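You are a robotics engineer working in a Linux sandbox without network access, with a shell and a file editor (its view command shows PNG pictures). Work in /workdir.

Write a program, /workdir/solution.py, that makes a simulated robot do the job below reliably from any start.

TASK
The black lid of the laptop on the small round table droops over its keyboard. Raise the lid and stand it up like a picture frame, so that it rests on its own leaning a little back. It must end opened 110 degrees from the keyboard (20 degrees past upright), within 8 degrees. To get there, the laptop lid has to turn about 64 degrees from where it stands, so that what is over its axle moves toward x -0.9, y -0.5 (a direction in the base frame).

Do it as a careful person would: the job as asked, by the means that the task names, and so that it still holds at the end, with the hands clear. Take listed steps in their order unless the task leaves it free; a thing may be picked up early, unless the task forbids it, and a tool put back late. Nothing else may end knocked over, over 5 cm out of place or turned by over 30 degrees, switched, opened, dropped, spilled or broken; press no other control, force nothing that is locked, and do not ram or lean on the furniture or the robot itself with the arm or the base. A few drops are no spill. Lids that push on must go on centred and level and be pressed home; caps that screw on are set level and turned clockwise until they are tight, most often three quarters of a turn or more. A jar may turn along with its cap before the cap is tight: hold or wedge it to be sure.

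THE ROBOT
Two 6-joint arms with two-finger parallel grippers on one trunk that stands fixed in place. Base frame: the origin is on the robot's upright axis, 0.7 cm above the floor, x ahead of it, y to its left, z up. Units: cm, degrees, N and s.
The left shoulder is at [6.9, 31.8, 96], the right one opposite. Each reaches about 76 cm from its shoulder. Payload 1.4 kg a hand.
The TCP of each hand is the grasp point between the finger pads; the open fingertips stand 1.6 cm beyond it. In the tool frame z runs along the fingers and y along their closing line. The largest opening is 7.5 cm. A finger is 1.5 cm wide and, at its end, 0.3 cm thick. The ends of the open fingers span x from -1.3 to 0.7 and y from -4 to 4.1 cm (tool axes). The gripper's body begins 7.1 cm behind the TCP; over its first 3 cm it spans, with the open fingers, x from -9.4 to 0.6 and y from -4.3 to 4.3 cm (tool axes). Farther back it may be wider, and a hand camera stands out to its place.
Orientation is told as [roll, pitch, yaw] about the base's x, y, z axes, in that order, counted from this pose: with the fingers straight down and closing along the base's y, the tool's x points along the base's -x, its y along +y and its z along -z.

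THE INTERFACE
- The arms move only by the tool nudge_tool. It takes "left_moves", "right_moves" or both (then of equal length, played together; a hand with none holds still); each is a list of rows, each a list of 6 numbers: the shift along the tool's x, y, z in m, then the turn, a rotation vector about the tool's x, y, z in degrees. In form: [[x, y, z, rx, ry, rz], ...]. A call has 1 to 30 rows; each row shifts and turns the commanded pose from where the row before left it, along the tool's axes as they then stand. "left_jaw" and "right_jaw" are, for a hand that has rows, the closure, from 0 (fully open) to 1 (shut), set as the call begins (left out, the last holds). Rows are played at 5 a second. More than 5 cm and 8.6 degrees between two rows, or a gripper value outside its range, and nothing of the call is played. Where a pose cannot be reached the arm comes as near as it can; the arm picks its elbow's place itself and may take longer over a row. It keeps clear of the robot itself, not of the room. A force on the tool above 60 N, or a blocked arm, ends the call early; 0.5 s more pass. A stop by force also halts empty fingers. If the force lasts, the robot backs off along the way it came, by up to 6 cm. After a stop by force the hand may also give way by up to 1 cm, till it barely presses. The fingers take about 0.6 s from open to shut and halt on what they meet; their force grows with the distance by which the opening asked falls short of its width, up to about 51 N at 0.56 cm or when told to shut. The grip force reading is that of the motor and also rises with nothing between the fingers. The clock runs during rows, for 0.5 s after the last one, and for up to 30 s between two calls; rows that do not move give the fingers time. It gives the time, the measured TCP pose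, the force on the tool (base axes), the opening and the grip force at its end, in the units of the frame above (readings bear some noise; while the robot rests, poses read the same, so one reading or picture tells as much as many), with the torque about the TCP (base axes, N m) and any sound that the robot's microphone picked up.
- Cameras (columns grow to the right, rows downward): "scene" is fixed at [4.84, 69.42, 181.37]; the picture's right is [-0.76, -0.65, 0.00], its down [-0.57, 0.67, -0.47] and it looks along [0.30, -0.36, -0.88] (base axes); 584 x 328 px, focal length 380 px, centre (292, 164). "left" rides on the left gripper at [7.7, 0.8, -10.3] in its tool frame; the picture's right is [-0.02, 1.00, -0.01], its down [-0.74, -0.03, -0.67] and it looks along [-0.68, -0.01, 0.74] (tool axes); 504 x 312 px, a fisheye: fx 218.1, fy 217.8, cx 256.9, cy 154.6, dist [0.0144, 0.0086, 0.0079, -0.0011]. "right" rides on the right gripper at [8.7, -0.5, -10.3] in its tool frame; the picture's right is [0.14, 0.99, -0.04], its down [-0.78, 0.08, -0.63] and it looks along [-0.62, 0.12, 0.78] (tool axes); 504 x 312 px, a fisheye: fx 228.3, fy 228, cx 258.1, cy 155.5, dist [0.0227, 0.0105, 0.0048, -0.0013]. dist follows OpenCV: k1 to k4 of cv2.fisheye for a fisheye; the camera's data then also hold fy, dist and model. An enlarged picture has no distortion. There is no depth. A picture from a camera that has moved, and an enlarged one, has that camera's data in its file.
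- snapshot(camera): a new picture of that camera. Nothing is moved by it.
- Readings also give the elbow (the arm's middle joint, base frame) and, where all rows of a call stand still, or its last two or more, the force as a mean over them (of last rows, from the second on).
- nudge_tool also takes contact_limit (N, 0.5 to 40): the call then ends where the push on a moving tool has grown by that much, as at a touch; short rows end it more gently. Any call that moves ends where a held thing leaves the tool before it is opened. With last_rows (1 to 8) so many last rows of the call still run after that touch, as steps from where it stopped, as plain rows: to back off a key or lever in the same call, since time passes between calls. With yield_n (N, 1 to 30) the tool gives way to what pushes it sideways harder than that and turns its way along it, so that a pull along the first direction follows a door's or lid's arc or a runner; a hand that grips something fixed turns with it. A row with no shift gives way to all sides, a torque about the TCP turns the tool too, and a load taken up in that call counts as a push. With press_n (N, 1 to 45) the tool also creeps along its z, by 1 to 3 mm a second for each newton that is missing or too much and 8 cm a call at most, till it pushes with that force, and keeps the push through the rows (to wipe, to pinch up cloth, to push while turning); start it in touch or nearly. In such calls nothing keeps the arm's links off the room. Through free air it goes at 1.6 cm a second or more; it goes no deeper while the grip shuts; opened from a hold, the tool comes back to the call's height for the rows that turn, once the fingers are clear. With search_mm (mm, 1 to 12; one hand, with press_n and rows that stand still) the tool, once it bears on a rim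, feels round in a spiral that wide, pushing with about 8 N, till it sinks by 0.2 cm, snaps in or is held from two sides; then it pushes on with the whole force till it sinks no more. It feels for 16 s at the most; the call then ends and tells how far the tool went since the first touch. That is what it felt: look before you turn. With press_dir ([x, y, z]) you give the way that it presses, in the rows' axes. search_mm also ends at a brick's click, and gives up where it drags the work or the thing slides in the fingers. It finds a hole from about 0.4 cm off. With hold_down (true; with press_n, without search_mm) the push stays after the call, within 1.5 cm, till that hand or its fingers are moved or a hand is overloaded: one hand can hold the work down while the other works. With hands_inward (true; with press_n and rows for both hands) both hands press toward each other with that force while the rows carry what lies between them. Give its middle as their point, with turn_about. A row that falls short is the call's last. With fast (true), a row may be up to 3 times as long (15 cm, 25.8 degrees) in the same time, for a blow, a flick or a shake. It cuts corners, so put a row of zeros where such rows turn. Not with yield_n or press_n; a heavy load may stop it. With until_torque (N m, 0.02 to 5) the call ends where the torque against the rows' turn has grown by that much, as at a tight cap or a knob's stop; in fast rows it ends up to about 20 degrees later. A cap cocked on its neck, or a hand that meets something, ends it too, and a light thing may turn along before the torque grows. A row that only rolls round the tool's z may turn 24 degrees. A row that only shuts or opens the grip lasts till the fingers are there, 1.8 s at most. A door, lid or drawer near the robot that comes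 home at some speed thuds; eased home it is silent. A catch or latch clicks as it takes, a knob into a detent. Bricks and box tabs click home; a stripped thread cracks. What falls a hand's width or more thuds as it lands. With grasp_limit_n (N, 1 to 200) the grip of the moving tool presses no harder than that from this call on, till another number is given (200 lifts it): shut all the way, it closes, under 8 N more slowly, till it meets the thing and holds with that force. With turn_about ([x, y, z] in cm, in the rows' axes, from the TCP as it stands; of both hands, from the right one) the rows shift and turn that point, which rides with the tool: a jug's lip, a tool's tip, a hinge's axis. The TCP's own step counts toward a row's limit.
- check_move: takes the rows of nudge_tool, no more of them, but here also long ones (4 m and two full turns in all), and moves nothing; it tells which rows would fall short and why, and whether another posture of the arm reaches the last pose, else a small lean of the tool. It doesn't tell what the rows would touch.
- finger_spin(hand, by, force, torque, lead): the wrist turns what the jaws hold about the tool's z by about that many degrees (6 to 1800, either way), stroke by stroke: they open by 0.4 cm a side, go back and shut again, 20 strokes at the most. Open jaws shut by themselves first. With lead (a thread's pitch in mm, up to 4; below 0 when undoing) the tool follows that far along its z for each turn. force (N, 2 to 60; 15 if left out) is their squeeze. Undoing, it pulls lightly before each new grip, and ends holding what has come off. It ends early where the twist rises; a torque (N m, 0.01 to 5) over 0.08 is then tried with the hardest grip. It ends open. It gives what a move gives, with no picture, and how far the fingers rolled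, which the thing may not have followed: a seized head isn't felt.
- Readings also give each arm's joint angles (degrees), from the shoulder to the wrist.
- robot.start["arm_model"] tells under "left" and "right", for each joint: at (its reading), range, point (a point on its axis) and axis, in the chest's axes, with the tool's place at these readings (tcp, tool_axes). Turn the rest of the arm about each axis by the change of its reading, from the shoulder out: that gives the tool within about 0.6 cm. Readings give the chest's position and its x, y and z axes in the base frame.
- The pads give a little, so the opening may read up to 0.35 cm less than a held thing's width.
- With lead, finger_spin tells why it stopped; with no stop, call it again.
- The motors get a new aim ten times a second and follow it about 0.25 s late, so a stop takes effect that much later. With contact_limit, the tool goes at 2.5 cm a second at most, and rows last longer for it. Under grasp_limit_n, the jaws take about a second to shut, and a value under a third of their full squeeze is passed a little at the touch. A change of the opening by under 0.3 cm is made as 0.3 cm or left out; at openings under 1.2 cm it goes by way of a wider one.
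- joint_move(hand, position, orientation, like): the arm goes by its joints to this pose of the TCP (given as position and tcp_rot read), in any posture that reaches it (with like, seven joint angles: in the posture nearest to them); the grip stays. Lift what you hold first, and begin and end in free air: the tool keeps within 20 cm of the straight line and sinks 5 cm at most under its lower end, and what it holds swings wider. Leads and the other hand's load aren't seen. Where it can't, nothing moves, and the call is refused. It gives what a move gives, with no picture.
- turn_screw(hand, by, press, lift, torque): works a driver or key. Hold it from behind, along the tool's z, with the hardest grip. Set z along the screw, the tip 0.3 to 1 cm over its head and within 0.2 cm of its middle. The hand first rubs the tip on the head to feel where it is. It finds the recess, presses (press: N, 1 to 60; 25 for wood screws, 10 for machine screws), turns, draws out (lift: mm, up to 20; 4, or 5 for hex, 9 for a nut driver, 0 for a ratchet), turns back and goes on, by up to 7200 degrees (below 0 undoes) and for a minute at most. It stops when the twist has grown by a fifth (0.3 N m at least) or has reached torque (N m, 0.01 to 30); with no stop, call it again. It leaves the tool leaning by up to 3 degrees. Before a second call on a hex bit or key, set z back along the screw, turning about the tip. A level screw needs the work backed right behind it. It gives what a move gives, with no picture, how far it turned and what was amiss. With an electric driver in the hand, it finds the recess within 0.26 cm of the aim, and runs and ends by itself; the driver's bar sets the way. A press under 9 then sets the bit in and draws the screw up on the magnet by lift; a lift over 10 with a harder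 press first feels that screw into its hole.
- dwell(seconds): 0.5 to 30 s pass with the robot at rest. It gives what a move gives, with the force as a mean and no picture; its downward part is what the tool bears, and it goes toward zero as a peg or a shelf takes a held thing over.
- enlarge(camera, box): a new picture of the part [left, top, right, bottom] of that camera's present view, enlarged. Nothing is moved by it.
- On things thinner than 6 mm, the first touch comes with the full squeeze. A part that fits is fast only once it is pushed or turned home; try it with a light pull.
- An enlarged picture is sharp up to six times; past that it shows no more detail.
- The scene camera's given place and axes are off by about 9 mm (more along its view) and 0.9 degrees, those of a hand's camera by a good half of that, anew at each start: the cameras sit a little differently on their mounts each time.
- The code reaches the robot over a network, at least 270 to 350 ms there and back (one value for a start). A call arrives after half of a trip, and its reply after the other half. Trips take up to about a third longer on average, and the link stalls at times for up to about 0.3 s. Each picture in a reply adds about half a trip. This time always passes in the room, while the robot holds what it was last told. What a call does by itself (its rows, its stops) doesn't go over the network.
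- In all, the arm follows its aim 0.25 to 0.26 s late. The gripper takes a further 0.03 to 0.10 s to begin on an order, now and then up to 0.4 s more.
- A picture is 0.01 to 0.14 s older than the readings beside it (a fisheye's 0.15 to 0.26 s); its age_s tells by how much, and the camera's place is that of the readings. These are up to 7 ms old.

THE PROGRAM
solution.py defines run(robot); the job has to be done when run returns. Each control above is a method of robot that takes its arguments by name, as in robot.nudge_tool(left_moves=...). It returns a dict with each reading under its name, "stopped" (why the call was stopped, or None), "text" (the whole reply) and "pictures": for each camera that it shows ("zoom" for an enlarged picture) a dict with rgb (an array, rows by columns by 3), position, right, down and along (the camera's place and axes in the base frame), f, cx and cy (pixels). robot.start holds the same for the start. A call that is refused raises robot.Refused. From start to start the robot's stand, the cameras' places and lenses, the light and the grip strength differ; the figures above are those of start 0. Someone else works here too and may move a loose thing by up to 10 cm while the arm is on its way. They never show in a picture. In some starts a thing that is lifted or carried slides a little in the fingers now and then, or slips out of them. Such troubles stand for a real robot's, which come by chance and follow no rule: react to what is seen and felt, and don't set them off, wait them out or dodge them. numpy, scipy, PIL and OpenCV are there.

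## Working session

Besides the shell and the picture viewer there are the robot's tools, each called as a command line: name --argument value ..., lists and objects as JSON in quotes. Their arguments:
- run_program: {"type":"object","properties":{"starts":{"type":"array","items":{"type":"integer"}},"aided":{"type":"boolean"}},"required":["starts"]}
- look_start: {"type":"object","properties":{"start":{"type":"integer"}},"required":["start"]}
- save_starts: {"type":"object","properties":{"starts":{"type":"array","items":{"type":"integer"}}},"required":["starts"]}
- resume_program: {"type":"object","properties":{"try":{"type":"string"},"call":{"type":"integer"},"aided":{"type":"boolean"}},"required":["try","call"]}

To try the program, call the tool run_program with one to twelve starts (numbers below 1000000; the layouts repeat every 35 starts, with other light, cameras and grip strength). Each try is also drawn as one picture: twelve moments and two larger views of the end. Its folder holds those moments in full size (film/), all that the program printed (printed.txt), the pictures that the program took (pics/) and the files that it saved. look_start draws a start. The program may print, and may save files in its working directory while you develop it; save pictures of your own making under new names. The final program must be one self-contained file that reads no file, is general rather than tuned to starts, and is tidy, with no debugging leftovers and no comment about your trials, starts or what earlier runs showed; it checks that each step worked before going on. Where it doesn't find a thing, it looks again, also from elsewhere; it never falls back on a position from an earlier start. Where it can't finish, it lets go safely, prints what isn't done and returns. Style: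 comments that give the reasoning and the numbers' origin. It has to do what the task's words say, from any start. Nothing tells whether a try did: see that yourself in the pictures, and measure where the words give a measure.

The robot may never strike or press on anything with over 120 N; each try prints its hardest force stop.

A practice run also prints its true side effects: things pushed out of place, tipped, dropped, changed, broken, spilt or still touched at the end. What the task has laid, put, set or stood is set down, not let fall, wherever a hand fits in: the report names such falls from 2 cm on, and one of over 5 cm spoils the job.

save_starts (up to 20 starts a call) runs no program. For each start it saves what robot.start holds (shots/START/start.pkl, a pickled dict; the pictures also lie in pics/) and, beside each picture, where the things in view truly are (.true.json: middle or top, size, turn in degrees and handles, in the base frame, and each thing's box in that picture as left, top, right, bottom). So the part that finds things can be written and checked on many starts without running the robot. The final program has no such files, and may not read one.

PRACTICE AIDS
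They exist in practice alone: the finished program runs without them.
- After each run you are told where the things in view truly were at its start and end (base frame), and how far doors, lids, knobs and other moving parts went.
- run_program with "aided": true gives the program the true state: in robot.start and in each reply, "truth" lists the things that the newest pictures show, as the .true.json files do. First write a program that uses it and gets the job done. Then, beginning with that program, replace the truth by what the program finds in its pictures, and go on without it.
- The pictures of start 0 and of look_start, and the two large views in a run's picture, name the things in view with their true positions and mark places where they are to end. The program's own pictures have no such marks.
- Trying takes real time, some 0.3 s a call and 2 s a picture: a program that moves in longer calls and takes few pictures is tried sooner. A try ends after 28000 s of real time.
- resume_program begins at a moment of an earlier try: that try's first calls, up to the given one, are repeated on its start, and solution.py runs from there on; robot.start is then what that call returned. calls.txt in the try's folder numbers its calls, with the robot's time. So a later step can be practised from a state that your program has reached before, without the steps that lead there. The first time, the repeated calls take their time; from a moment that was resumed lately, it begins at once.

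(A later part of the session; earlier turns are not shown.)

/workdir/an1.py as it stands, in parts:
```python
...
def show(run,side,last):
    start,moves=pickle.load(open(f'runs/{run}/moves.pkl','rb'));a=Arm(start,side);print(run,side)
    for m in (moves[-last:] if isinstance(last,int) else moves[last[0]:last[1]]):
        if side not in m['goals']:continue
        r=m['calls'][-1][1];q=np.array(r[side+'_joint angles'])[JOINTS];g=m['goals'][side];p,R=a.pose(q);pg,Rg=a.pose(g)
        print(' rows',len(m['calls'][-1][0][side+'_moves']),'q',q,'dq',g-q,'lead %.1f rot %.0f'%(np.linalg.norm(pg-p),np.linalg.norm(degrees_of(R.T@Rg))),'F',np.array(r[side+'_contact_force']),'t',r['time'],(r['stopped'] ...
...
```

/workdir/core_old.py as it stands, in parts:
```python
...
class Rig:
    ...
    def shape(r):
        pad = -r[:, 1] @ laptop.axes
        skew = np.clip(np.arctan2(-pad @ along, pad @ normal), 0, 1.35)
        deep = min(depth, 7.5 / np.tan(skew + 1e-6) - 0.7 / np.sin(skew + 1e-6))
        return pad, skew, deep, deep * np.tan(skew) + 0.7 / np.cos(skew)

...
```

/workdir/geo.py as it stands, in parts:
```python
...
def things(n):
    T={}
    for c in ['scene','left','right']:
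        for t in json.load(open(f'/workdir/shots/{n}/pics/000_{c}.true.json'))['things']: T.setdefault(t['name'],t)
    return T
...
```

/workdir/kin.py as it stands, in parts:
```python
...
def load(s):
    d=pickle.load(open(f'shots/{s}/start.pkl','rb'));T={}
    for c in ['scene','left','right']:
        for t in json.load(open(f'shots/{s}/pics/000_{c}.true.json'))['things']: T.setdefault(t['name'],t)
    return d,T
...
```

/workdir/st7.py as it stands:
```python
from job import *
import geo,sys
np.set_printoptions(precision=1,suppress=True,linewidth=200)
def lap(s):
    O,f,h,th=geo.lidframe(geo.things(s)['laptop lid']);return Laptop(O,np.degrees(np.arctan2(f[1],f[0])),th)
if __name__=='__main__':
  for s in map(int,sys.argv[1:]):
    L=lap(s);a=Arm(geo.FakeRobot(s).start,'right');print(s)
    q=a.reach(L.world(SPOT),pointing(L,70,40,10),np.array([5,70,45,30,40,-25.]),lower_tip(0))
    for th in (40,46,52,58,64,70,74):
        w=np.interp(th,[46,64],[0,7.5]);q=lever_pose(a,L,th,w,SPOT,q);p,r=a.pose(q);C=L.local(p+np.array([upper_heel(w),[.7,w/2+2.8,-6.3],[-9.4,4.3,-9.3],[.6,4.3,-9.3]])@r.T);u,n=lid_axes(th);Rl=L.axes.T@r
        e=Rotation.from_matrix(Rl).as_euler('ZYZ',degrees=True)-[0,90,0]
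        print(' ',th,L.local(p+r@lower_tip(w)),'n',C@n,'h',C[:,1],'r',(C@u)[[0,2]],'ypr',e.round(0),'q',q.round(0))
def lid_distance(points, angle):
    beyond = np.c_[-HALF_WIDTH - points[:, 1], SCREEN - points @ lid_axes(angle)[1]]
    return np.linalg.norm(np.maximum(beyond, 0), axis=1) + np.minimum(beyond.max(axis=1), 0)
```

```bash
cd /workdir; cat runs/034_start34/log.txt | cut -c1-110; echo; echo ======; cat runs/034_start0/log.txt | cut -c1-110; echo =====; cat runs/034_start9/log.txt | cut -c1-110 | head -50
```

```text
start th 48.7 d(0.0 0.0) yaw 0.0
views th 48.7 d(0.0 0.0) yaw 0.0
near th 48.7 d(0.0 0.0) yaw 0.0
seated z 2 f 142 w0.0 0.0 F [ 0.  0. -2.] [-1. -1. 11.]
lever s 220 heave 0 sh 100 lag -1 f -4 h -1 z 1 w0.0 0.0 F [-9.  3.  8.] [-4.  0. 13.]
lever s 240 heave 0 sh 100 lag -1 f -2 h -0 z 2 w0.0 0.0 F [-8.  3.  8.] [ 3. -0. 13.]
lever s 260 heave 0 sh 100 lag -1 f -2 h 2 z 2 w0.0 0.0 F [-8.  3.  8.] [ 0. -0. 12.]
lever s 280 heave 0 sh 100 lag 0 f 0 h -2 z 2 w0.0 0.0 F [-7.  4.  8.] [ 5.  0. 10.]
lever s 300 heave 0 sh 100 lag 3 f 5 h -7 z 3 w0.0 0.0 F [-8.  3.  8.] [-1. -2. 12.]
lever s 320 heave 1 sh 100 lag 6 f 11 h -10 z 3 w0.0 0.8 F [-8.  3.  8.] [ 5. -1. 11.]
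lever s 340 heave 3 sh 100 lag 9 f 16 h -12 z 4 w0.0 1.6 F [-8.  4.  8.] [ 0. -2. 12.]
lever s 340 heave 5 sh 100 lag 9 f 16 h -13 z 4 w0.0 1.6 F [-9.  3.  8.] [ 7. -2. 11.]
lever s 340 heave 8 sh 100 lag 8 f 16 h -10 z 4 w0.0 1.5 F [-8.  2.  8.] [ 2. -6. 11.]
lever s 340 heave 10 sh 100 lag 8 f 16 h -10 z 4 w0.0 1.5 F [-14.   6.  10.] [ 2. -6. 10.]
lever s 340 heave 13 sh 100 lag 7 f 16 h -9 z 5 w0.0 1.5 F [-12.   3.   8.] [11. -6. 10.]
lever s 360 heave 15 sh 100 lag 7 f 14 h -8 z 6 w0.0 2.3 F [-13.   2.   8.] [12. -6. 11.]
lever s 380 heave 17 sh 100 lag 4 f 6 h -4 z 6 w0.0 3.2 F [-17.   6.   8.] [14. -8. 12.]
lever s 400 heave 18 sh 98 lag -2 f -4 h 2 z 9 w0.0 3.9 F [-16.   4.   6.] [11. -9. 14.]
lever s 420 heave 17 sh 100 lag -7 f -10 h 5 z 12 w0.0 4.6 F [-15.   3.   7.] [  6. -10.  16.]
lever s 440 heave 15 sh 100 lag -6 f -9 h 6 z 12 w0.0 5.4 F [-13.   2.   7.] [ 6. -9. 16.]
off th 54.0 d(-0.2 -0.0) yaw 0.0
levered0  w0.0 0.0 F [ 5. -1.  2.] [3. 0. 0.]
between th 54.0 d(-0.2 -0.0) yaw 0.0
hook th 54.0 d(-0.2 -0.0) yaw 0.0
drag d 0 s 74 H 2 D 0 rise 0 w0.0 7.5 F [ 2. -0. -0.] [3. 1. 8.]
drag d -0 s 70 H 2 D 0 rise 1 w0.0 7.5 F [ 2. -1. -1.] [9. 5. 3.]
drag d 4 s 68 H 4 D 0 rise 3 w0.0 7.5 F [ 1. -0. -1.] [10.  1.  2.]
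drag d 14 s 66 H 6 D 0 rise 9 w0.0 7.5 F [ 1. -1. -0.] [-2. -6.  3.]
drag d 15 s 66 H 8 D 3 rise 11 w0.0 7.5 F [ 1. -1.  0.] [ 0. -5.  6.]
drag d 14 s 67 H 10 D 7 rise 13 w0.0 7.5 F [ 2. -1.  0.] [ 3. -5.  9.]
drag d 11 s 67 H 12 D 11 rise 11 w0.0 7.5 F [ 1. -1. -0.] [ 2. -5.  9.]
drag d 11 s 67 H 12 D 15 rise 10 w0.0 7.5 F [ 2. -1.  0.] [ 4. -3. 10.]
drag d 7 s 67 H 12 D 19 rise 8 w0.0 7.5 F [ 1. -1. -1.] [10. -1.  9.]
drag d 7 s 66 H 12 D 21 rise 9 w0.0 7.5 F [ 2. -1. -0.] [10. -0.  9.]
drag d 8 s 66 H 12 D 22 rise 8 w0.0 7.5 F [ 1. -1.  0.] [ 4. -3.  8.]
drag d 8 s 66 H 12 D 22 rise 9 w0.0 7.5 F [ 2. -1.  0.] [10.  0. 10.]
drag d 8 s 66 H 12 D 22 rise 9 w0.0 7.5 F [ 1. -1. -0.] [ 9. -1.  9.]
drag d 8 s 66 H 12 D 22 rise 9 w0.0 7.5 F [ 1. -1. -0.] [ 8. -1. 11.]
drag d 8 s 66 H 12 D 22 rise 9 w0.0 7.5 F [ 1. -1. -0.] [ 9. -1. 10.]
drag d 8 s 66 H 12 D 22 rise 9 w0.0 7.5 F [ 2. -1. -0.] [ 8. -1. 10.]
drag d 8 s 66 H 12 D 22 rise 9 w0.0 7.5 F [ 2. -1. -1.] [ 8. -2. 10.]
drag d 8 s 66 H 12 D 22 rise 9 w0.0 7.5 F [ 2. -0. -1.] [ 9. -0. 10.]
drag d 8 s 66 H 12 D 22 rise 9 w0.0 7.5 F [ 2. -1. -0.] [ 9. -1. 10.]
drag d 8 s 66 H 12 D 22 rise 9 w0.0 7.5 F [ 1. -0.  0.] [ 8. -1. 10.]
drag d 8 s 66 H 12 D 22 rise 9 w0.0 7.5 F [ 1. -2. -0.] [ 8. -2. 10.]
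drag d 8 s 66 H 12 D 22 rise 9 w0.0 7.5 F [ 2. -1. -1.] [ 9. -0.  9.]
drag d 8 s 66 H 12 D 22 rise 9 w0.0 7.5 F [ 2. -1. -0.] [ 9. -1. 10.]
drag d 8 s 66 H 12 D 22 rise 9 w0.0 7.5 F [ 2. -2. -0.] [10. -1.  9.]
drag d 8 s 66 H 12 D 22 rise 9 w0.0 7.5 F [ 2. -1. -1.] [ 9. -2.  9.]
drag d 8 s 66 H 12 D 22 rise 9 w0.0 7.5 F [ 1. -1. -0.] [ 9. -0.  9.]
drag d 8 s 66 H 12 D 22 rise 9 w0.0 7.5 F [ 2. -1.  0.] [ 8. -0. 10.]
drag d 8 s 66 H 12 D 22 rise 9 w0.0 7.5 F [ 3. -0. -1.] [ 9. -1. 10.]
drag d 8 s 66 H 12 D 22 rise 9 w0.0 7.5 F [ 2. -0.  0.] [ 8. -1. 10.]
drag d 8 s 66 H 12 D 22 rise 9 w0.0 7.5 F [ 2. -1. -0.] [ 8. -0. 10.]
dragged th 54.2 d(-0.2 -0.0) yaw 0.0
off  w0.0 7.5 F [ 2. -1. -1.] [10.  6.  3.]
off th 54.3 d(-0.2 -0.0) yaw 0.0
Rdrew  w0.0 0.0 F [ 2. -1. -0.] [ 5. -1.  1.]
between th 54.3 d(-0.2 -0.0) yaw 0.0
near th 54.3 d(-0.2 -0.0) yaw 0.0
seated z 3 f 143 w0.0 0.0 F [ 2.  0. -0.] [ 5. -1. 10.]
off th 54.2 d(-0.2 -0.0) yaw 0.0
drew0  w0.0 0.0 F [ 2. -2. -0.] [ 4. -0. 10.]
between th 54.2 d(-0.2 -0.0) yaw 0.0
hook th 54.2 d(-0.2 -0.0) yaw 0.0
drag d 0 s 74 H 2 D 0 rise 0 w0.0 7.5 F [ 1. -2. -1.] [6. 2. 8.]
drag d -2 s 70 H 2 D 0 rise -1 w0.0 7.5 F [ 1. -1. -0.] [6. 3. 4.]
drag d 1 s 68 H 4 D 0 rise -1 w0.0 7.5 F [ 0. -1. -0.] [9. 2. 3.]
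drag d 10 s 67 H 6 D 0 rise 5 w0.0 7.5 F [ 1. -2. -0.] [-2. -6.  3.]
drag d 20 s 65 H 8 D 1 rise 11 w0.0 7.5 F [ 2. -1. -1.] [ 1. -6.  5.]
drag d 21 s 65 H 10 D 5 rise 14 w0.0 7.5 F [ 2. -1. -1.] [ 3. -4. 10.]
drag d 18 s 65 H 12 D 9 rise 12 w0.0 7.5 F [ 1. -1. -1.] [ 9. -2. 10.]
drag d 15 s 65 H 12 D 13 rise 10 w0.0 7.5 F [ 2. -1. -0.] [10. -1. 10.]
drag d 15 s 65 H 12 D 16 rise 11 w0.0 7.5 F [ 1. -1.  0.] [ 3. -3. 10.]
drag d 11 s 65 H 12 D 20 rise 9 w0.0 7.5 F [ 2. -1.  0.] [ 3. -4.  9.]
drag d 11 s 65 H 12 D 22 rise 8 w0.0 7.5 F [ 2.  0. -1.] [10. -1. 10.]
drag d 11 s 65 H 12 D 22 rise 7 w0.0 7.5 F [ 1. -1. -0.] [10. -1. 10.]
drag d 11 s 65 H 12 D 22 rise 7 w0.0 7.5 F [ 2. -1.  1.] [10. -0. 10.]
drag d 11 s 65 H 12 D 22 rise 7 w0.0 7.5 F [ 2. -0.  1.] [ 9. -1. 10.]
drag d 11 s 65 H 12 D 22 rise 7 w0.0 7.5 F [ 2. -1.  1.] [ 9. -0. 10.]
drag d 11 s 65 H 12 D 22 rise 7 w0.0 7.5 F [ 2. -0. -0.] [10. -1.  9.]
drag d 11 s 65 H 12 D 22 rise 7 w0.0 7.5 F [ 1. -2. -0.] [10. -1. 10.]
drag d 11 s 65 H 12 D 22 rise 7 w0.0 7.5 F [ 2. -1.  0.] [ 9.  0. 10.]
drag d 11 s 65 H 12 D 22 rise 7 w0.0 7.5 F [ 2. -1. -1.] [ 9. -0. 10.]
drag d 11 s 65 H 12 D 22 rise 7 w0.0 7.5 F [ 2. -0.  0.] [10.  0. 10.]
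drag d 11 s 65 H 12 D 22 rise 7 w0.0 7.5 F [ 2. -1.  0.] [ 9.  0. 10.]
drag d 11 s 65 H 12 D 22 rise 7 w0.0 7.5 F [ 2. -1.  0.] [ 9. -1. 11.]
drag d 11 s 65 H 12 D 22 rise 7 w0.0 7.5 F [ 2. -0. -0.] [ 9. -1. 10.]
drag d 11 s 65 H 12 D 22 rise 7 w0.0 7.5 F [ 2. -1. -0.] [ 9. -0. 10.]
drag d 11 s 65 H 12 D 22 rise 7 w0.0 7.5 F [ 2. -1.  0.] [10. -1. 10.]
drag d 11 s 65 H 12 D 22 rise 7 w0.0 7.5 F [ 2. -1. -1.] [ 9. -1.  9.]
drag d 11 s 65 H 12 D 22 rise 7 w0.0 7.5 F [ 1. -0.  0.] [10.  0. 10.]
drag d 11 s 65 H 12 D 22 rise 7 w0.0 7.5 F [ 1. -0. -0.] [ 9. -1. 10.]
drag d 11 s 65 H 12 D 22 rise 7 w0.0 7.5 F [ 2.  1. -1.] [10. -1. 10.]
drag d 11 s 65 H 12 D 22 rise 7 w0.0 7.5 F [ 1. -2.  0.] [ 9. -1. 10.]
dragged th 54.4 d(-0.3 -0.0) yaw 0.0
off  w0.0 7.5 F [ 1. -2. -1.] [-6. -3. -4.]
off th 54.4 d(-0.2 -0.0) yaw 0.0
Rdrew  w0.0 0.0 F [ 1. -0. -0.] [ 6. -0.  2.]
between th 54.4 d(-0.2 -0.0) yaw 0.0
near th 54.4 d(-0.2 -0.0) yaw 0.0
seated z 3 f 144 w0.0 0.0 F [ 2. -1.  0.] [-2.  0. 11.]
off th 54.4 d(-0.2 -0.0) yaw 0.0
drew1  w0.0 0.0 F [ 1. -1. -1.] [-2. -0. 11.]
between th 54.3 d(-0.2 -0.0) yaw 0.0
hook th 54.3 d(-0.2 -0.0) yaw 0.0
drag d 0 s 74 H 2 D 0 rise 0 w0.0 7.5 F [ 2. -1.  1.] [-1. -2.  6.]
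drag d -0 s 70 H 2 D 0 rise -1 w0.0 7.5 F [ 2.  0. -0.] [-4. -3.  2.]
drag d 1 s 67 H 4 D 0 rise 0 w0.0 7.5 F [ 1.  0. -0.] [9. 0. 2.]
drag d 12 s 66 H 6 D 0 rise 7 w0.0 7.5 F [ 1. -2. -0.] [-1. -4.  4.]
drag d 22 s 64 H 8 D 2 rise 14 w0.0 7.5 F [ 1. -0. -0.] [ 2. -5.  5.]
drag d 22 s 65 H 10 D 6 rise 16 w0.0 7.5 F [ 2. -0. -1.] [ 8. -3. 10.]
drag d 21 s 65 H 12 D 10 rise 16 w0.0 7.5 F [ 2. -2. -1.] [ 4. -4. 10.]
drag d 18 s 65 H 12 D 14 rise 14 w0.0 7.5 F [ 1. -0.  0.] [ 2. -5. 10.]
drag d 17 s 65 H 12 D 18 rise 13 w0.0 7.5 F [ 2. -1.  0.] [ 7. -2. 11.]
drag d 13 s 65 H 12 D 22 rise 11 w0.0 7.5 F [ 0. -1. -0.] [11. -1.  9.]
drag d 13 s 65 H 12 D 22 rise 10 w0.0 7.5 F [ 2. -2.  0.] [11.  1.  9.]
drag d 13 s 65 H 12 D 22 rise 9 w0.0 7.5 F [ 1. -1.  0.] [10. -0. 10.]
drag d 13 s 64 H 12 D 22 rise 9 w0.0 7.5 F [ 1. -1. -0.] [ 9. -0. 10.]
drag d 13 s 64 H 12 D 22 rise 9 w0.0 7.5 F [ 2. -1.  0.] [ 8. -0. 10.]
drag d 13 s 64 H 12 D 22 rise 9 w0.0 7.5 F [ 1. -1. -0.] [ 9.  0. 11.]
drag d 13 s 64 H 12 D 22 rise 9 w0.0 7.5 F [ 2. -1. -1.] [10. -1.  9.]
drag d 13 s 64 H 12 D 22 rise 9 w0.0 7.5 F [ 1. -1.  1.] [ 9. -1.  9.]
drag d 13 s 64 H 12 D 22 rise 9 w0.0 7.5 F [ 2. -0.  0.] [ 9. -1.  9.]
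drag d 13 s 64 H 12 D 22 rise 9 w0.0 7.5 F [ 2. -1. -0.] [10. -0.  9.]
drag d 13 s 64 H 12 D 22 rise 9 w0.0 7.5 F [ 1. -0.  1.] [ 8. -0. 10.]
drag d 13 s 64 H 12 D 22 rise 9 w0.0 7.5 F [ 2. -1. -1.] [ 9. -0. 10.]
drag d 13 s 64 H 12 D 22 rise 9 w0.0 7.5 F [ 2. -0. -1.] [10. -1.  9.]
drag d 13 s 64 H 12 D 22 rise 9 w0.0 7.5 F [ 2. -1. -2.] [ 9. -0. 10.]
drag d 13 s 64 H 12 D 22 rise 9 w0.0 7.5 F [ 1. -2. -0.] [10. -0. 10.]
drag d 13 s 64 H 12 D 22 rise 9 w0.0 7.5 F [ 0. -1.  0.] [ 9.  1. 10.]
drag d 13 s 64 H 12 D 22 rise 9 w0.0 7.5 F [ 2. -0. -0.] [ 9.  0. 10.]
drag d 13 s 64 H 12 D 22 rise 9 w0.0 7.5 F [ 2. -2.  0.] [8. 0. 9.]
drag d 13 s 64 H 12 D 22 rise 9 w0.0 7.5 F [ 2. -1.  0.] [ 9. -0. 10.]
drag d 13 s 64 H 12 D 22 rise 9 w0.0 7.5 F [ 2. -1.  1.] [ 9. -0. 10.]
drag d 13 s 64 H 12 D 22 rise 9 w0.0 7.5 F [ 1. -1.  0.] [ 9. -0.  9.]
dragged th 54.5 d(-0.3 -0.0) yaw 0.0
off  w0.0 7.5 F [ 1. -1.  0.] [11.  5.  2.]
off th 54.5 d(-0.2 -0.0) yaw 0.0
Rdrew  w0.0 0.0 F [ 2. -1. -0.] [6. 0. 1.]
between th 54.5 d(-0.2 -0.0) yaw 0.0
near th 54.5 d(-0.2 -0.0) yaw 0.0
seated z 3 f 143 w0.0 0.0 F [ 2. -1. -1.] [-1. -0. 10.]
off th 54.4 d(-0.2 -0.0) yaw 0.0
drew2  w0.0 0.0 F [ 2. -2.  0.] [-1.  0. 10.]
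between th 54.4 d(-0.2 -0.0) yaw 0.0
hook th 54.4 d(-0.2 -0.0) yaw 0.0
drag d 0 s 73 H 2 D 0 rise 0 w0.0 7.5 F [ 1. -1. -0.] [-7. -4.  6.]
drag d -1 s 70 H 2 D 0 rise 1 w0.0 7.5 F [ 1. -1. -0.] [5. 2. 3.]
drag d 3 s 67 H 4 D 0 rise 3 w0.0 7.5 F [ 2. -1. -1.] [10.  2.  2.]
drag d 12 s 66 H 6 D 0 rise 9 w0.0 7.5 F [ 2. -1. -0.] [ 9. -1.  4.]
drag d 15 s 66 H 8 D 3 rise 11 w0.0 7.5 F [ 2. -0. -1.] [ 2. -4.  6.]
drag d 13 s 66 H 10 D 7 rise 11 w0.0 7.5 F [ 3. -1. -0.] [ 9. -3. 11.]
drag d 11 s 66 H 12 D 11 rise 11 w0.0 7.5 F [ 1. -0.  0.] [ 6. -2.  9.]
drag d 8 s 66 H 12 D 15 rise 10 w0.0 7.5 F [ 2. -0.  1.] [ 2. -4. 10.]
drag d 6 s 66 H 12 D 19 rise 8 w0.0 7.5 F [ 1. -1. -0.] [10. -0.  9.]
drag d 6 s 66 H 12 D 21 rise 7 w0.0 7.5 F [ 1. -1. -0.] [ 2. -3.  8.]
drag d 6 s 66 H 12 D 22 rise 8 w0.0 7.5 F [ 2. -0.  0.] [ 9. -1.  9.]
drag d 7 s 66 H 12 D 22 rise 7 w0.0 7.5 F [ 1. -2. -0.] [ 9. -1.  9.]
drag d 7 s 66 H 12 D 22 rise 7 w0.0 7.5 F [ 2. -0. -0.] [ 9. -0.  9.]
drag d 7 s 66 H 12 D 22 rise 8 w0.0 7.5 F [ 2. -1.  0.] [12.  1. 10.]
drag d 7 s 66 H 12 D 22 rise 8 w0.0 7.5 F [ 2. -1. -0.] [9. 0. 9.]
drag d 7 s 66 H 12 D 22 rise 8 w0.0 7.5 F [ 2. -0.  1.] [9. 0. 9.]
drag d 7 s 66 H 12 D 22 rise 8 w0.0 7.5 F [ 2. -1. -1.] [10.  1.  8.]
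drag d 7 s 66 H 12 D 22 rise 8 w0.0 7.5 F [ 1. -1. -1.] [10.  0. 10.]
drag d 7 s 66 H 12 D 22 rise 8 w0.0 7.5 F [ 2. -1. -0.] [10.  0. 10.]
drag d 7 s 66 H 12 D 22 rise 8 w0.0 7.5 F [ 2. -1.  0.] [9. 0. 9.]
drag d 7 s 66 H 12 D 22 rise 8 w0.0 7.5 F [ 1.  0. -0.] [ 9. -0. 10.]
drag d 7 s 66 H 12 D 22 rise 8 w0.0 7.5 F [ 1. -0. -1.] [ 8. -0. 10.]
drag d 7 s 66 H 12 D 22 rise 8 w0.0 7.5 F [ 0. -2.  0.] [10. -0. 10.]
drag d 7 s 66 H 12 D 22 rise 8 w0.0 7.5 F [ 2. -1. -1.] [ 9. -0.  9.]
drag d 7 s 66 H 12 D 22 rise 8 w0.0 7.5 F [ 2. -1.  0.] [ 9. -1.  9.]
drag d 7 s 66 H 12 D 22 rise 8 w0.0 7.5 F [ 2. -0.  0.] [9. 0. 9.]
drag d 7 s 66 H 12 D 22 rise 8 w0.0 7.5 F [ 2. -0. -0.] [9. 0. 9.]
drag d 7 s 66 H 12 D 22 rise 8 w0.0 7.5 F [ 2. -1. -1.] [9. 0. 9.]
drag d 7 s 66 H 12 D 22 rise 8 w0.0 7.5 F [ 1. -0.  0.] [10. -0.  9.]
drag d 7 s 66 H 12 D 22 rise 8 w0.0 7.5 F [ 2. -1. -0.] [10. -0.  9.]
dragged th 54.6 d(-0.3 -0.0) yaw 0.0
off  w0.0 7.5 F [ 2. -2. -0.] [11.  6.  2.]
off th 54.7 d(-0.3 -0.0) yaw 0.0
Rdrew  w0.0 0.0 F [ 2. -2.  0.] [3. 0. 1.]
between th 54.7 d(-0.3 -0.0) yaw 0.0
near th 54.7 d(-0.3 -0.0) yaw 0.0
seated z 3 f 142 w0.0 0.0 F [ 1. -2. -0.] [ 1. -0. 11.]
off th 54.6 d(-0.3 -0.0) yaw 0.0
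drew3  w0.0 0.0 F [ 2. -0. -0.] [ 2. -1. 11.]
between th 54.6 d(-0.3 -0.0) yaw 0.0
end th 54.5 d(-0.3 -0.0) yaw 0.0
open  w0.0 0.0 F [ 1. -1.  0.] [-6.  1. -4.]
end  w0.0 0.0 F [ 1. -1.  0.] [-6.  1. -4.]

======
start th 46.4 d(0.0 0.0) yaw 0.0
views th 46.4 d(0.0 0.0) yaw 0.0
hook th 46.4 d(0.0 0.0) yaw 0.0
drag d 0 s 55 H 2 D 0 rise 0 w7.5 0.0 F [1. 1. 3.] [-6. -4. -1.]
drag d 1 s 54 H 2 D 0 rise 1 w7.5 0.0 F [6. 2. 3.] [-5. -2. -1.]
drag d 5 s 53 H 4 D 0 rise 1 w7.5 0.0 F [14.  5.  4.] [-5. -3. -2.]
drag d 16 s 52 H 6 D 0 rise -2 w7.5 0.0 F [11.  5.  3.] [-7. -3. -2.]
drag d 37 s 50 H 8 D 0 rise -9 w7.5 0.0 F [14.  4.  4.] [-7. -3. -2.]
drag d 70 s 49 H 9 D 0 rise -22 w7.5 0.0 F [11.  3.  3.] [-6. -3. -1.]
drag d 72 s 48 H 7 D 0 rise -20 w7.5 0.0 F [13.  4.  2.] [-6. -3. -1.]
drag d 78 s 47 H 6 D 0 rise -16 w7.5 0.0 F [11.  4.  3.] [-5. -4. -2.]
dragged th 46.4 d(-6.2 0.8) yaw -8.7
off  w7.5 0.0 F [ 1.  0. -1.] [-6. -3. -2.]
off th 46.5 d(-6.2 0.8) yaw -8.7
Bdrew0  w0.0 0.0 F [2. 1. 1.] [-6. -3. -2.]
between th 46.5 d(-6.2 0.8) yaw -8.7
hook th 46.5 d(-6.2 0.8) yaw -8.7
drag d 0 s 50 H 2 D 0 rise 0 w7.5 0.0 F [11.  2.  1.] [-6. -2. -1.]
drag d 4 s 49 H 2 D 0 rise 1 w7.5 0.0 F [10.  2.  1.] [-5. -3. -1.]
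drag d 12 s 48 H 3 D 0 rise 2 w7.5 0.0 F [ 7.  2. -0.] [-6. -3. -2.]
drag d 29 s 47 H 5 D 0 rise 0 w7.5 0.0 F [12.  1.  0.] [-6. -2. -2.]
drag d 42 s 46 H 5 D 0 rise 4 w7.5 0.0 F [8. 3. 2.] [-6. -3. -1.]
drag d 54 s 45 H 6 D 0 rise 4 w7.5 0.0 F [11.  2.  2.] [-6. -2. -1.]
drag d 69 s 44 H 7 D 0 rise 3 w7.5 0.0 F [10.  3.  6.] [-6. -3. -1.]
drag d 78 s 43 H 7 D 0 rise 8 w7.5 0.0 F [12.  4.  3.] [-5. -4. -0.]
dragged th 46.6 d(-11.0 2.0) yaw -12.9
off  w7.5 0.0 F [-3. -1. -4.] [-5. -3. -1.]
off th 46.7 d(-10.7 2.0) yaw -13.5
Bdrew1  w0.0 0.0 F [ 3. -0.  3.] [-5. -2. -2.]
between th 46.7 d(-10.7 2.0) yaw -13.5
hook th 46.7 d(-10.7 2.0) yaw -13.5
drag d 0 s 46 H 2 D 0 rise 0 w7.5 0.0 F [7. 0. 2.] [-6. -3. -2.]
drag d 1 s 45 H 2 D 0 rise -0 w7.5 0.0 F [14.  3. -0.] [-5. -3. -1.]
drag d 11 s 44 H 4 D 0 rise 3 w7.5 0.0 F [12.  1. -1.] [-6. -3. -1.]
drag d 21 s 43 H 6 D 0 rise 10 w7.5 0.0 F [10.  3.  2.] [-5. -3. -2.]
dragged th 46.8 d(-11.6 2.1) yaw -15.3
off  w7.5 0.0 F [ 6. -1.  1.] [-6. -4. -1.]
off th 46.8 d(-11.5 2.1) yaw -15.3
Bdrew2  w0.0 0.0 F [0. 2. 3.] [-6. -4. -2.]
between th 46.8 d(-11.5 2.1) yaw -15.3
near th 46.8 d(-11.5 2.1) yaw -15.3
seated z 6 f 146 w0.0 0.0 F [1. 0. 2.] [2. 1. 9.]
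=====
start th 64.4 d(0.0 0.0) yaw 0.0
views th 64.4 d(0.0 0.0) yaw 0.0
hook th 64.4 d(0.0 0.0) yaw 0.0
drag d 0 s 39 H 2 D 0 rise 0 w7.5 0.0 F [9. 2. 2.] [1. 1. 0.]
drag d 6 s 38 H 2 D 0 rise 3 w7.5 0.0 F [14.  4.  1.] [1. 1. 1.]
drag d 18 s 37 H 3 D 0 rise 7 w7.5 0.0 F [13.  5.  2.] [4. 3. 2.]
drag d 33 s 36 H 3 D 2 rise 7 w7.5 0.0 F [10.  4.  5.] [3. 2. 1.]
drag d 49 s 35 H 3 D 4 rise 2 w7.5 0.0 F [11.  3.  6.] [4. 2. 1.]
drag d 59 s 35 H 2 D 3 rise 2 w7.5 0.0 F [10.  5.  5.] [2. 1. 2.]
drag d 72 s 34 H 2 D 3 rise 3 w7.5 0.0 F [7. 4. 5.] [2. 0. 1.]
drag d 83 s 33 H 2 D 2 rise 4 w7.5 0.0 F [4. 2. 3.] [4. 1. 1.]
dragged th 85.7 d(0.0 0.0) yaw 0.0
off  w7.5 0.0 F [ 2. -0. -0.] [2. 1. 1.]
off th 85.7 d(0.0 0.0) yaw 0.0
Bdrew0  w0.0 0.0 F [3. 1. 3.] [2. 1. 2.]
between th 85.7 d(0.0 0.0) yaw 0.0
hook th 85.7 d(0.0 0.0) yaw 0.0
drag d 0 s 17 H 2 D 0 rise 0 w7.5 0.0 F [6. 2. 2.] [1. 1. 2.]
drag d 10 s 16 H 2 D 0 rise 0 w7.5 0.0 F [ 1.  2. -0.] [4. 1. 2.]
drag d 22 s 16 H 2 D 0 rise -0 w7.5 0.0 F [ 0.  2. -0.] [4. 2. 2.]
drag d 34 s 16 H 2 D 0 rise -1 w7.5 0.0 F [10.  3.  0.] [4. 2. 1.]
drag d 45 s 15 H 2 D 0 rise -2 w7.5 0.0 F [ 0.  2. -2.] [2. 1. 1.]
drag d 53 s 15 H 2 D 0 rise -0 w7.5 0.0 F [7. 4. 0.] [2. 1. 0.]
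drag d 67 s 15 H 3 D 0 rise -0 w7.5 0.0 F [ 7.  3. -0.] [1. 1. 1.]
drag d 82 s 15 H 3 D 0 rise -1 w7.5 0.0 F [8. 1. 0.] [2. 0. 1.]
dragged th 109.7 d(0.0 0.0) yaw 0.0
off  w7.4 0.0 F [ 2. -0. -2.] [4. 2. 0.]
off th 109.8 d(0.0 0.0) yaw 0.0
Bdrew1  w0.0 0.0 F [2. 1. 4.] [4. 2. 1.]
between th 109.8 d(0.0 0.0) yaw 0.0
hook th 109.8 d(0.0 0.0) yaw 0.0
drag d 0 s 14 H 2 D 0 rise 0 w7.5 0.0 F [8. 1. 2.] [2. 2. 1.]
drag d 13 s 15 H 2 D 0 rise -6 w7.5 0.0 F [ 5.  1. -1.] [2. 1. 1.]
drag d 25 s 15 H 2 D 0 rise -5 w7.5 0.0 F [6. 0. 0.] [ 2. -0.  0.]
drag d 34 s 15 H 2 D 0 rise -4 w7.5 0.0 F [ 6.  1. -1.] [1. 1. 1.]
drag d 45 s 15 H 2 D 0 rise -2 w7.5 0.0 F [6. 1. 1.] [1. 1. 2.]
drag d 56 s 15 H 2 D 0 rise -1 w7.5 0.0 F [ 4.  3. -1.] [2. 2. 3.]
drag d 69 s 15 H 2 D 0 rise -1 w7.5 0.0 F [ 6. -1.  2.] [2. 1. 1.]
drag d 82 s 15 H 2 D 0 rise -1 w7.5 0.0 F [ 7. -3.  1.] [5. 2. 2.]
dragged th 129.7 d(-0.1 0.0) yaw 0.0
off  w7.5 0.0 F [ 1.  1. -2.] [2. 2. 2.]
off th 129.7 d(-0.1 0.0) yaw 0.0
Bdrew2  w0.0 0.0 F [ 2. -1. -1.] [1. 1. 2.]
between th 129.7 d(-0.1 0.0) yaw 0.0
hook th 129.7 d(-0.1 0.0) yaw 0.0
drag d 0 s 14 H 2 D 0 rise 0 w7.5 0.0 F [3. 2. 4.] [1. 0. 2.]
drag d 12 s 15 H 2 D 0 rise -5 w7.5 0.0 F [ 7.  3. -2.] [1. 2. 1.]
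drag d 23 s 15 H 2 D 0 rise -1 w7.5 0.0 F [ 7.  2. -3.] [4. 3. 2.]
drag d 35 s 16 H 2 D 0 rise -1 w7.5 0.0 F [ 6.  1. -0.] [2. 1. 0.]
drag d 47 s 16 H 2 D 0 rise -1 w7.5 0.0 F [4. 5. 0.] [3. 2. 1.]
```

```bash
cd /workdir; ls runs/034_start34 runs/034_start34/film; cat an1.py an2.py an3.py; cat runs/034_start34/printed.txt | cut -c1-600; tail -5 runs/034_start0/calls.txt | cut -c1-300
```

```text
runs/034_start34:
calls.txt
data.pkl
film
film.png
log.txt
moves.pkl
pics
printed.txt
solution.py

runs/034_start34/film:
00_0s.png
01_32s.png
02_66s.png
03_98s.png
04_136s.png
05_173s.png
06_234s.png
07_298s.png
08_343s.png
09_399s.png
10_430s.png
11_446s.png
import pickle,sys,numpy as np
from core import *
np.set_printoptions(precision=0,suppress=True,linewidth=200)
def show(run,side,last):
    start,moves=pickle.load(open(f'runs/{run}/moves.pkl','rb'));a=Arm(start,side);print(run,side)
    for m in (moves[-last:] if isinstance(last,int) else moves[last[0]:last[1]]):
        if side not in m['goals']:continue
        r=m['calls'][-1][1];q=np.array(r[side+'_joint angles'])[JOINTS];g=m['goals'][side];p,R=a.pose(q);pg,Rg=a.pose(g)
        print(' rows',len(m['calls'][-1][0][side+'_moves']),'q',q,'dq',g-q,'lead %.1f rot %.0f'%(np.linalg.norm(pg-p),np.linalg.norm(degrees_of(R.T@Rg))),'F',np.array(r[side+'_contact_force']),'t',r['time'],(r['stopped'] or '')[:20], [l[:150] for l in r['text'].split('\n') if not l.startswith(('left','right','chest','time','stopped'))])
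if __name__=='__main__':
    show('028_start10','left',4);show('028_start12','right',5);show('028_start34','left',(56,68))
from an1 import *
from st7 import lap
np.set_printoptions(precision=1)
run=sys.argv[1];start,moves=pickle.load(open(f'runs/{run}/moves.pkl','rb'));a=Arm(start,'right');lines=open(f'runs/{run}/log.txt').read().split('\n')
from lib import lidframe
D=pickle.load(open(f'runs/{run}/data.pkl','rb'));O,f,h,th=lidframe(D[1]['lid']);L=Laptop(O,np.degrees(np.arctan2(f[1],f[0])),th)
for m in moves:
    l=lines[m['line']]
    if not l.startswith('lever s') or 'right' not in m['goals'] or int(l.split()[2])<300:continue
    r=m['calls'][-1][1];a.read(r);g=m['goals']['right'];p,R,Pt,X=a.chain(a.joints)
    Jm=np.r_[np.cross(X,(L.hinge-Pt)/100).T,X.T];W=np.linalg.solve(Jm.T,STIFFNESS*np.radians(g-a.joints))
    M=-(np.cross((p-L.hinge)/100,a.force)+a.torque)
    a.aim=g;p,R=a.pose(a.bent());heel=L.local(p+R@[-9.4,max(4.3,a.width/2+2.8),-7])
    print(l[6:21],'F',W[:3]@L.axes,'M %.1f|read %.1f'%(-(W[3:]@L.axes)[1],-(M@L.axes)[1]),'tip',L.local(p+R@lower_tip(a.width)),'heel',heel,'ang %.0f'%np.degrees(np.arctan2(heel[2],heel[0])),'ypr',(Rotation.from_matrix(L.axes.T@R).as_euler('ZYZ',degrees=True)-[0,90,0]).round(0))
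from an1 import *
from lib import lidframe
np.set_printoptions(precision=1)
run,side,l0,l1=sys.argv[1],sys.argv[2],int(sys.argv[3]),int(sys.argv[4])
start,moves=pickle.load(open(f'runs/{run}/moves.pkl','rb'));a=Arm(start,side);lines=open(f'runs/{run}/log.txt').read().split('\n')
D=pickle.load(open(f'runs/{run}/data.pkl','rb'));O,f,h,th=lidframe(D[1]['lid']);L=Laptop(O,np.degrees(np.arctan2(f[1],f[0])),th)
for m in moves:
    if side not in m['goals'] or not l0<=m['line']<=l1:continue
    r=m['calls'][-1][1];a.read(r);g=m['goals'][side];p,R,Pt,X=a.chain(a.joints)
    Jm=np.r_[np.cross(X,(L.hinge-Pt)/100).T,X.T];W=np.linalg.solve(Jm.T,STIFFNESS*np.radians(g-a.joints))
    print(lines[m['line']][:12],'F',(W[:3]@L.axes).round(0),'M %.1f'%-(W[3:]@L.axes)[1],'read',(-a.force@L.axes).round(0),'far',L.local(p+R@[0,-a.width/2,1.6]),'near',L.local(p+R@[0,a.width/2,1.6]),'q',a.joints.round(0))
T 0.0 between th 54.0 d(-0.2 -0.0) yaw 0.0|between th 54.3 d(-0.2 -0.0) yaw 0.0|between th 54.2 d(-0.2 -0.0) yaw 0.0|between th 54.4 d(-0.2 -0.0) yaw 0.0|between th 54.3 d(-0.2 -0.0) yaw 0.0|between th 54.5 d(-0.2 -0.0) yaw 0.0|between th 54.4 d(-0.2 -0.0) yaw 0.0|between th 54.7 d(-0.3 -0.0) yaw 0.0|between th 54.6 d(-0.3 -0.0) yaw 0.0|end th 54.5 d(-0.3 -0.0) yaw 0.0
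92 126.4 s nudge_tool
93 129.5 s nudge_tool
94 132.7 s nudge_tool
95 134.9 s nudge_tool
96 136.0 s nudge_tool
```

View /workdir/start0/pics/000_scene.png

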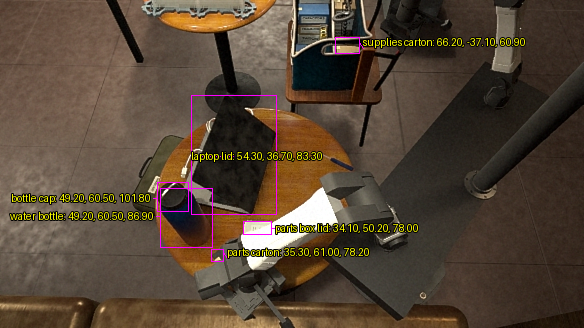

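```bash
cd /workdir; python -c "
import an1
an1.show('034_start0','left',6);an1.show('034_start0','right',3)"
```

```text
034_start0 left
 rows 11 q [ 16.   1. 141.  -1. 102. -47.] dq [ 0.  1.  0. -1.  1. -0.] lead 0.5 rot 1 F [1. 0. 3.] t 132.7  []
 rows 7 q [ 48.  35. 167. -73. 126. -65.] dq [ 0.  1.  0. -0.  0. -0.] lead 0.2 rot 1 F [-1. -2.  0.] t 134.9  []
 rows 3 q [ 47.  38. 166. -75. 125. -66.] dq [-3. 10. -4. -5. -3. -1.] lead 3.4 rot 2 F [-2. -1.  5.] t 136.0  []
034_start0 right
```

View /workdir/runs/034_start0/film.png

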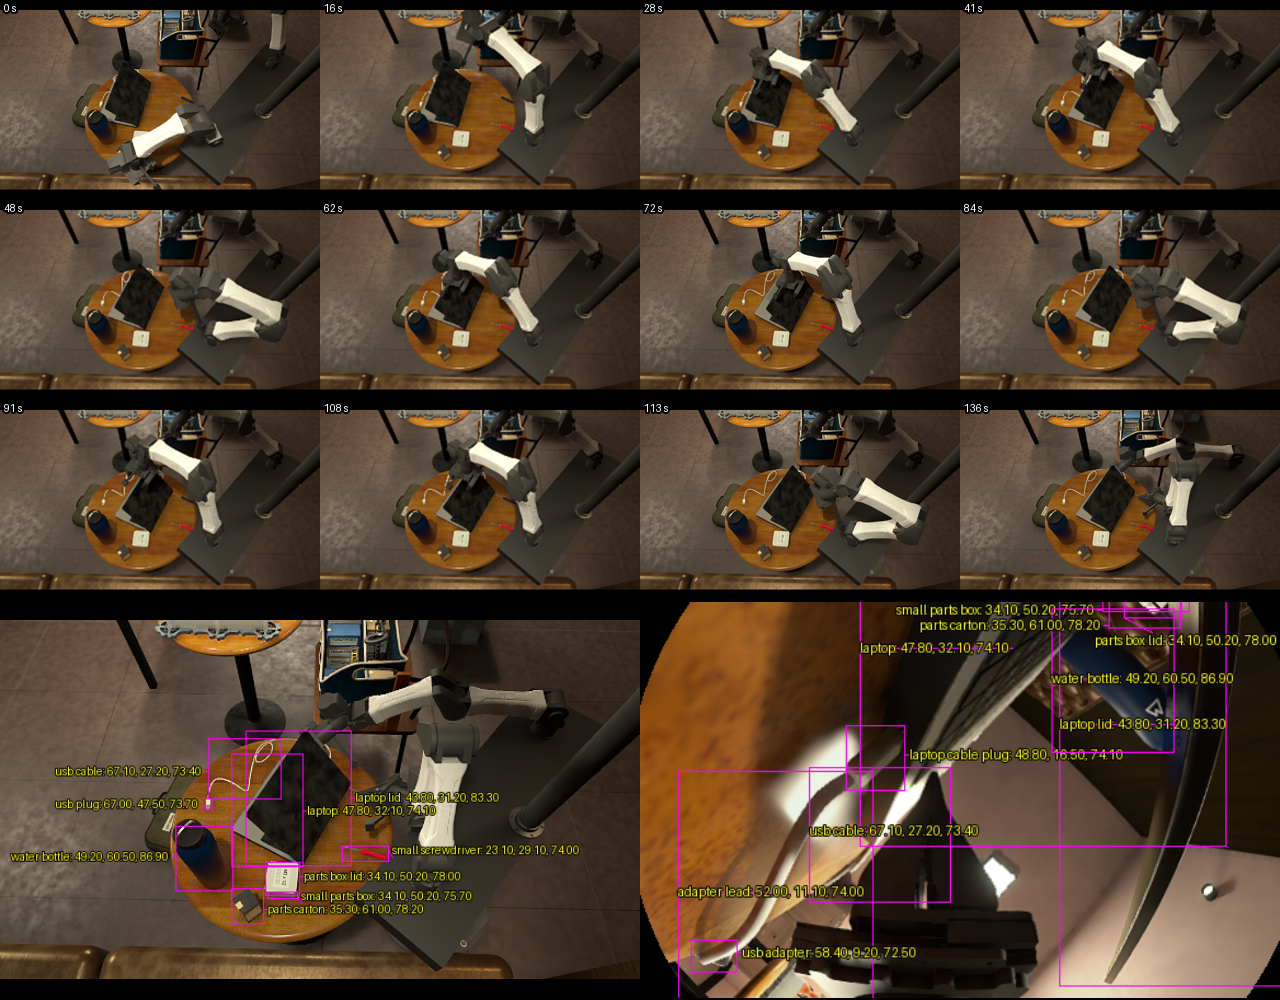

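```bash
cd /workdir; cat > sheet2.py <<'E'
import pickle,sys,cv2,numpy as np
ims=[]
for n in range(0,20):
    s=pickle.load(open(f'shots/{n}/start.pkl','rb'));im=s['pictures']['scene']['rgb']
    im=cv2.resize(np.asarray(im),(380,214),interpolation=cv2.INTER_AREA).copy();cv2.putText(im,str(n),(3,14),0,.5,(255,255,0));ims.append(im)
cv2.imwrite('pics/sheet_scene.png',np.vstack([np.hstack(ims[i:i+4]) for i in range(0,20,4)])[...,::-1])
E
python sheet2.py; python -c "
import geo,pickle,numpy as np
for n in range(0,40,3):
    T=geo.things(n);s=pickle.load(open(f'shots/{n}/start.pkl','rb'));p=s['pictures']['scene']
    print(n,T['laptop lid']['size'],T.get('laptop',{}).get('size'),np.round(p['position']),p['f'],np.shape(p['rgb']))
print({k:v for k,v in p.items() if k!='rgb'});print({k:v for k,v in s['pictures']['left'].items() if k!='rgb'});print(T['laptop lid'])
"
```

```text
Traceback (most recent call last):
  File "<string>", line 5, in <module>
    print(n,T['laptop lid']['size'],T.get('laptop',{}).get('size'),np.round(p['position']),p['f'],np.shape(p['rgb']))
            ~~~~~~~~~~~~~~~^^^^^^^^
KeyError: 'size'
```

View /workdir/pics/sheet_scene.png

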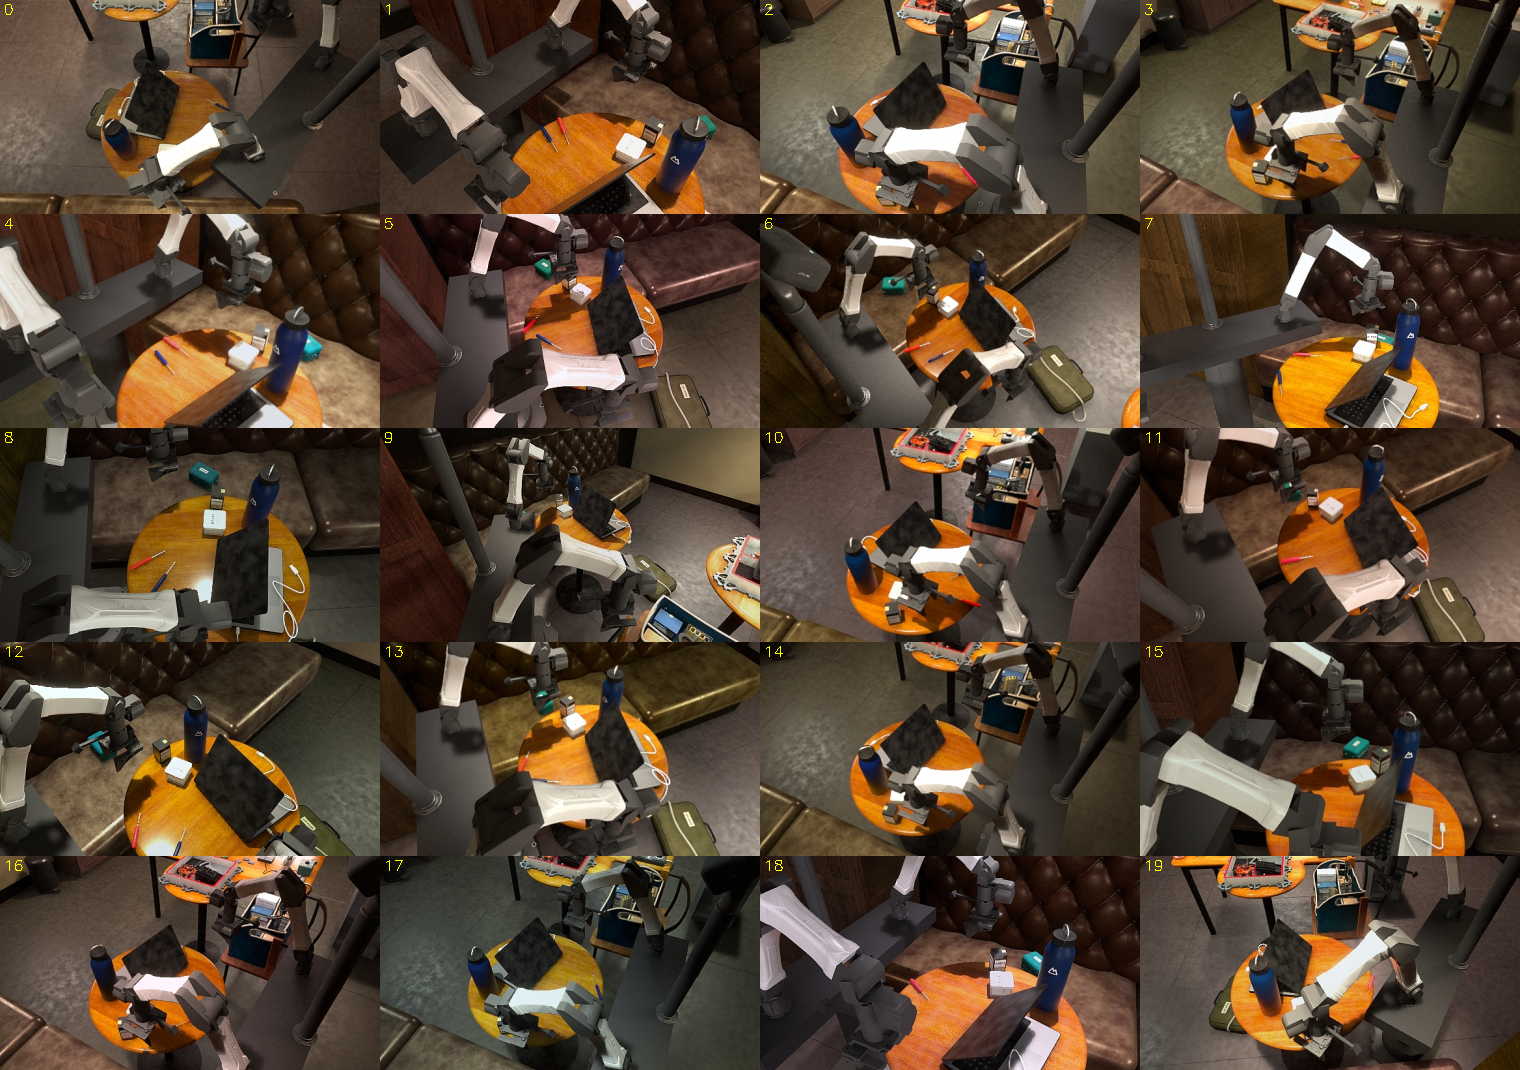

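```bash
cd /workdir; python -c "
import geo,pickle,numpy as np
for n in range(0,40,5):
    T=geo.things(n);s=pickle.load(open(f'shots/{n}/start.pkl','rb'));p=s['pictures']['scene']
    print(n,T.get('laptop',{}).get('size'),np.round(p['position']),p['f'],np.shape(p['rgb']))
print({k:v for k,v in p.items() if k!='rgb'});print({k:v for k,v in s['pictures']['left'].items() if k!='rgb'});print(T['laptop lid'])
"
cat > sheet3.py <<'E'
import pickle,sys,cv2,numpy as np
ims=[]
for r,tags in (('034_start34',['start','views']),('034_start0',['start','views']),('034_start10',['views','end'])):
    D=pickle.load(open(f'runs/{r}/data.pkl','rb'))
    for t in tags:
        d=next(x for x in D if x['tag']==t)
        for c in ('scene','left','right'):
            im=cv2.resize(np.asarray(d['pics'][c]['rgb']),(420,250),interpolation=cv2.INTER_AREA).copy();cv2.putText(im,r+t+c,(3,14),0,.5,(255,255,0));ims.append(im)
cv2.imwrite('pics/sheet_v.png',np.vstack([np.hstack(ims[i:i+3]) for i in range(0,len(ims),3)])[...,::-1])
E
python sheet3.py
```

```text
0 None [  5.  69. 181.] 379.5 (328, 584, 3)
5 [22.8, 1.5, 29.6] [ 29. -50. 163.] 362.2 (328, 584, 3)
10 [22.8, 1.5, 29.6] [ 13.  74. 183.] 450.6 (328, 584, 3)
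15 [22.8, 1.5, 29.6] [ 51. -62. 149.] 450.6 (328, 584, 3)
20 [22.8, 1.5, 29.6] [ 24. -70. 189.] 450.6 (328, 584, 3)
25 [22.8, 1.5, 29.6] [ 31. -45. 167.] 450.6 (328, 584, 3)
30 [22.8, 1.5, 29.6] [  5. -53. 198.] 450.6 (328, 584, 3)
35 None [ 66.  98. 153.] 450.6 (328, 584, 3)
{'position': array([ 66.07,  98.16, 153.  ]), 'right': array([-0.95,  0.32,  0.  ]), 'down': array([ 0.18,  0.55, -0.82]), 'along': array([-0.26, -0.78, -0.58]), 'f': 450.6, 'cx': 292.0, 'cy': 164.0, 'age_s': 0.051}
{'position': array([10.47, 63.82, 98.37]), 'right': array([ 0.01,  1.  , -0.04]), 'down': array([0.8 , 0.02, 0.6 ]), 'along': array([ 0.6 , -0.04, -0.8 ]), 'f': 238.0, 'cx': 247.4, 'cy': 162.8, 'fy': 237.6, 'dist': array([-0.02,  0.  ,  0.01, -0.  ]), 'model': 'fisheye', 'age_s': 0.258}
{'name': 'laptop lid', 'centre': [54.3, 36.7, 83.3], 'handles': [[60.9, 40.3, 91.2]], 'moves': 'turns', 'axis': [0.48, -0.88, 0.0], 'pivot': [54.8, 20.2, 74.8], 'now': 46.4, 'shut_open': [0.0, 130.0], 'box': [167, 213, 291, 299]}
```

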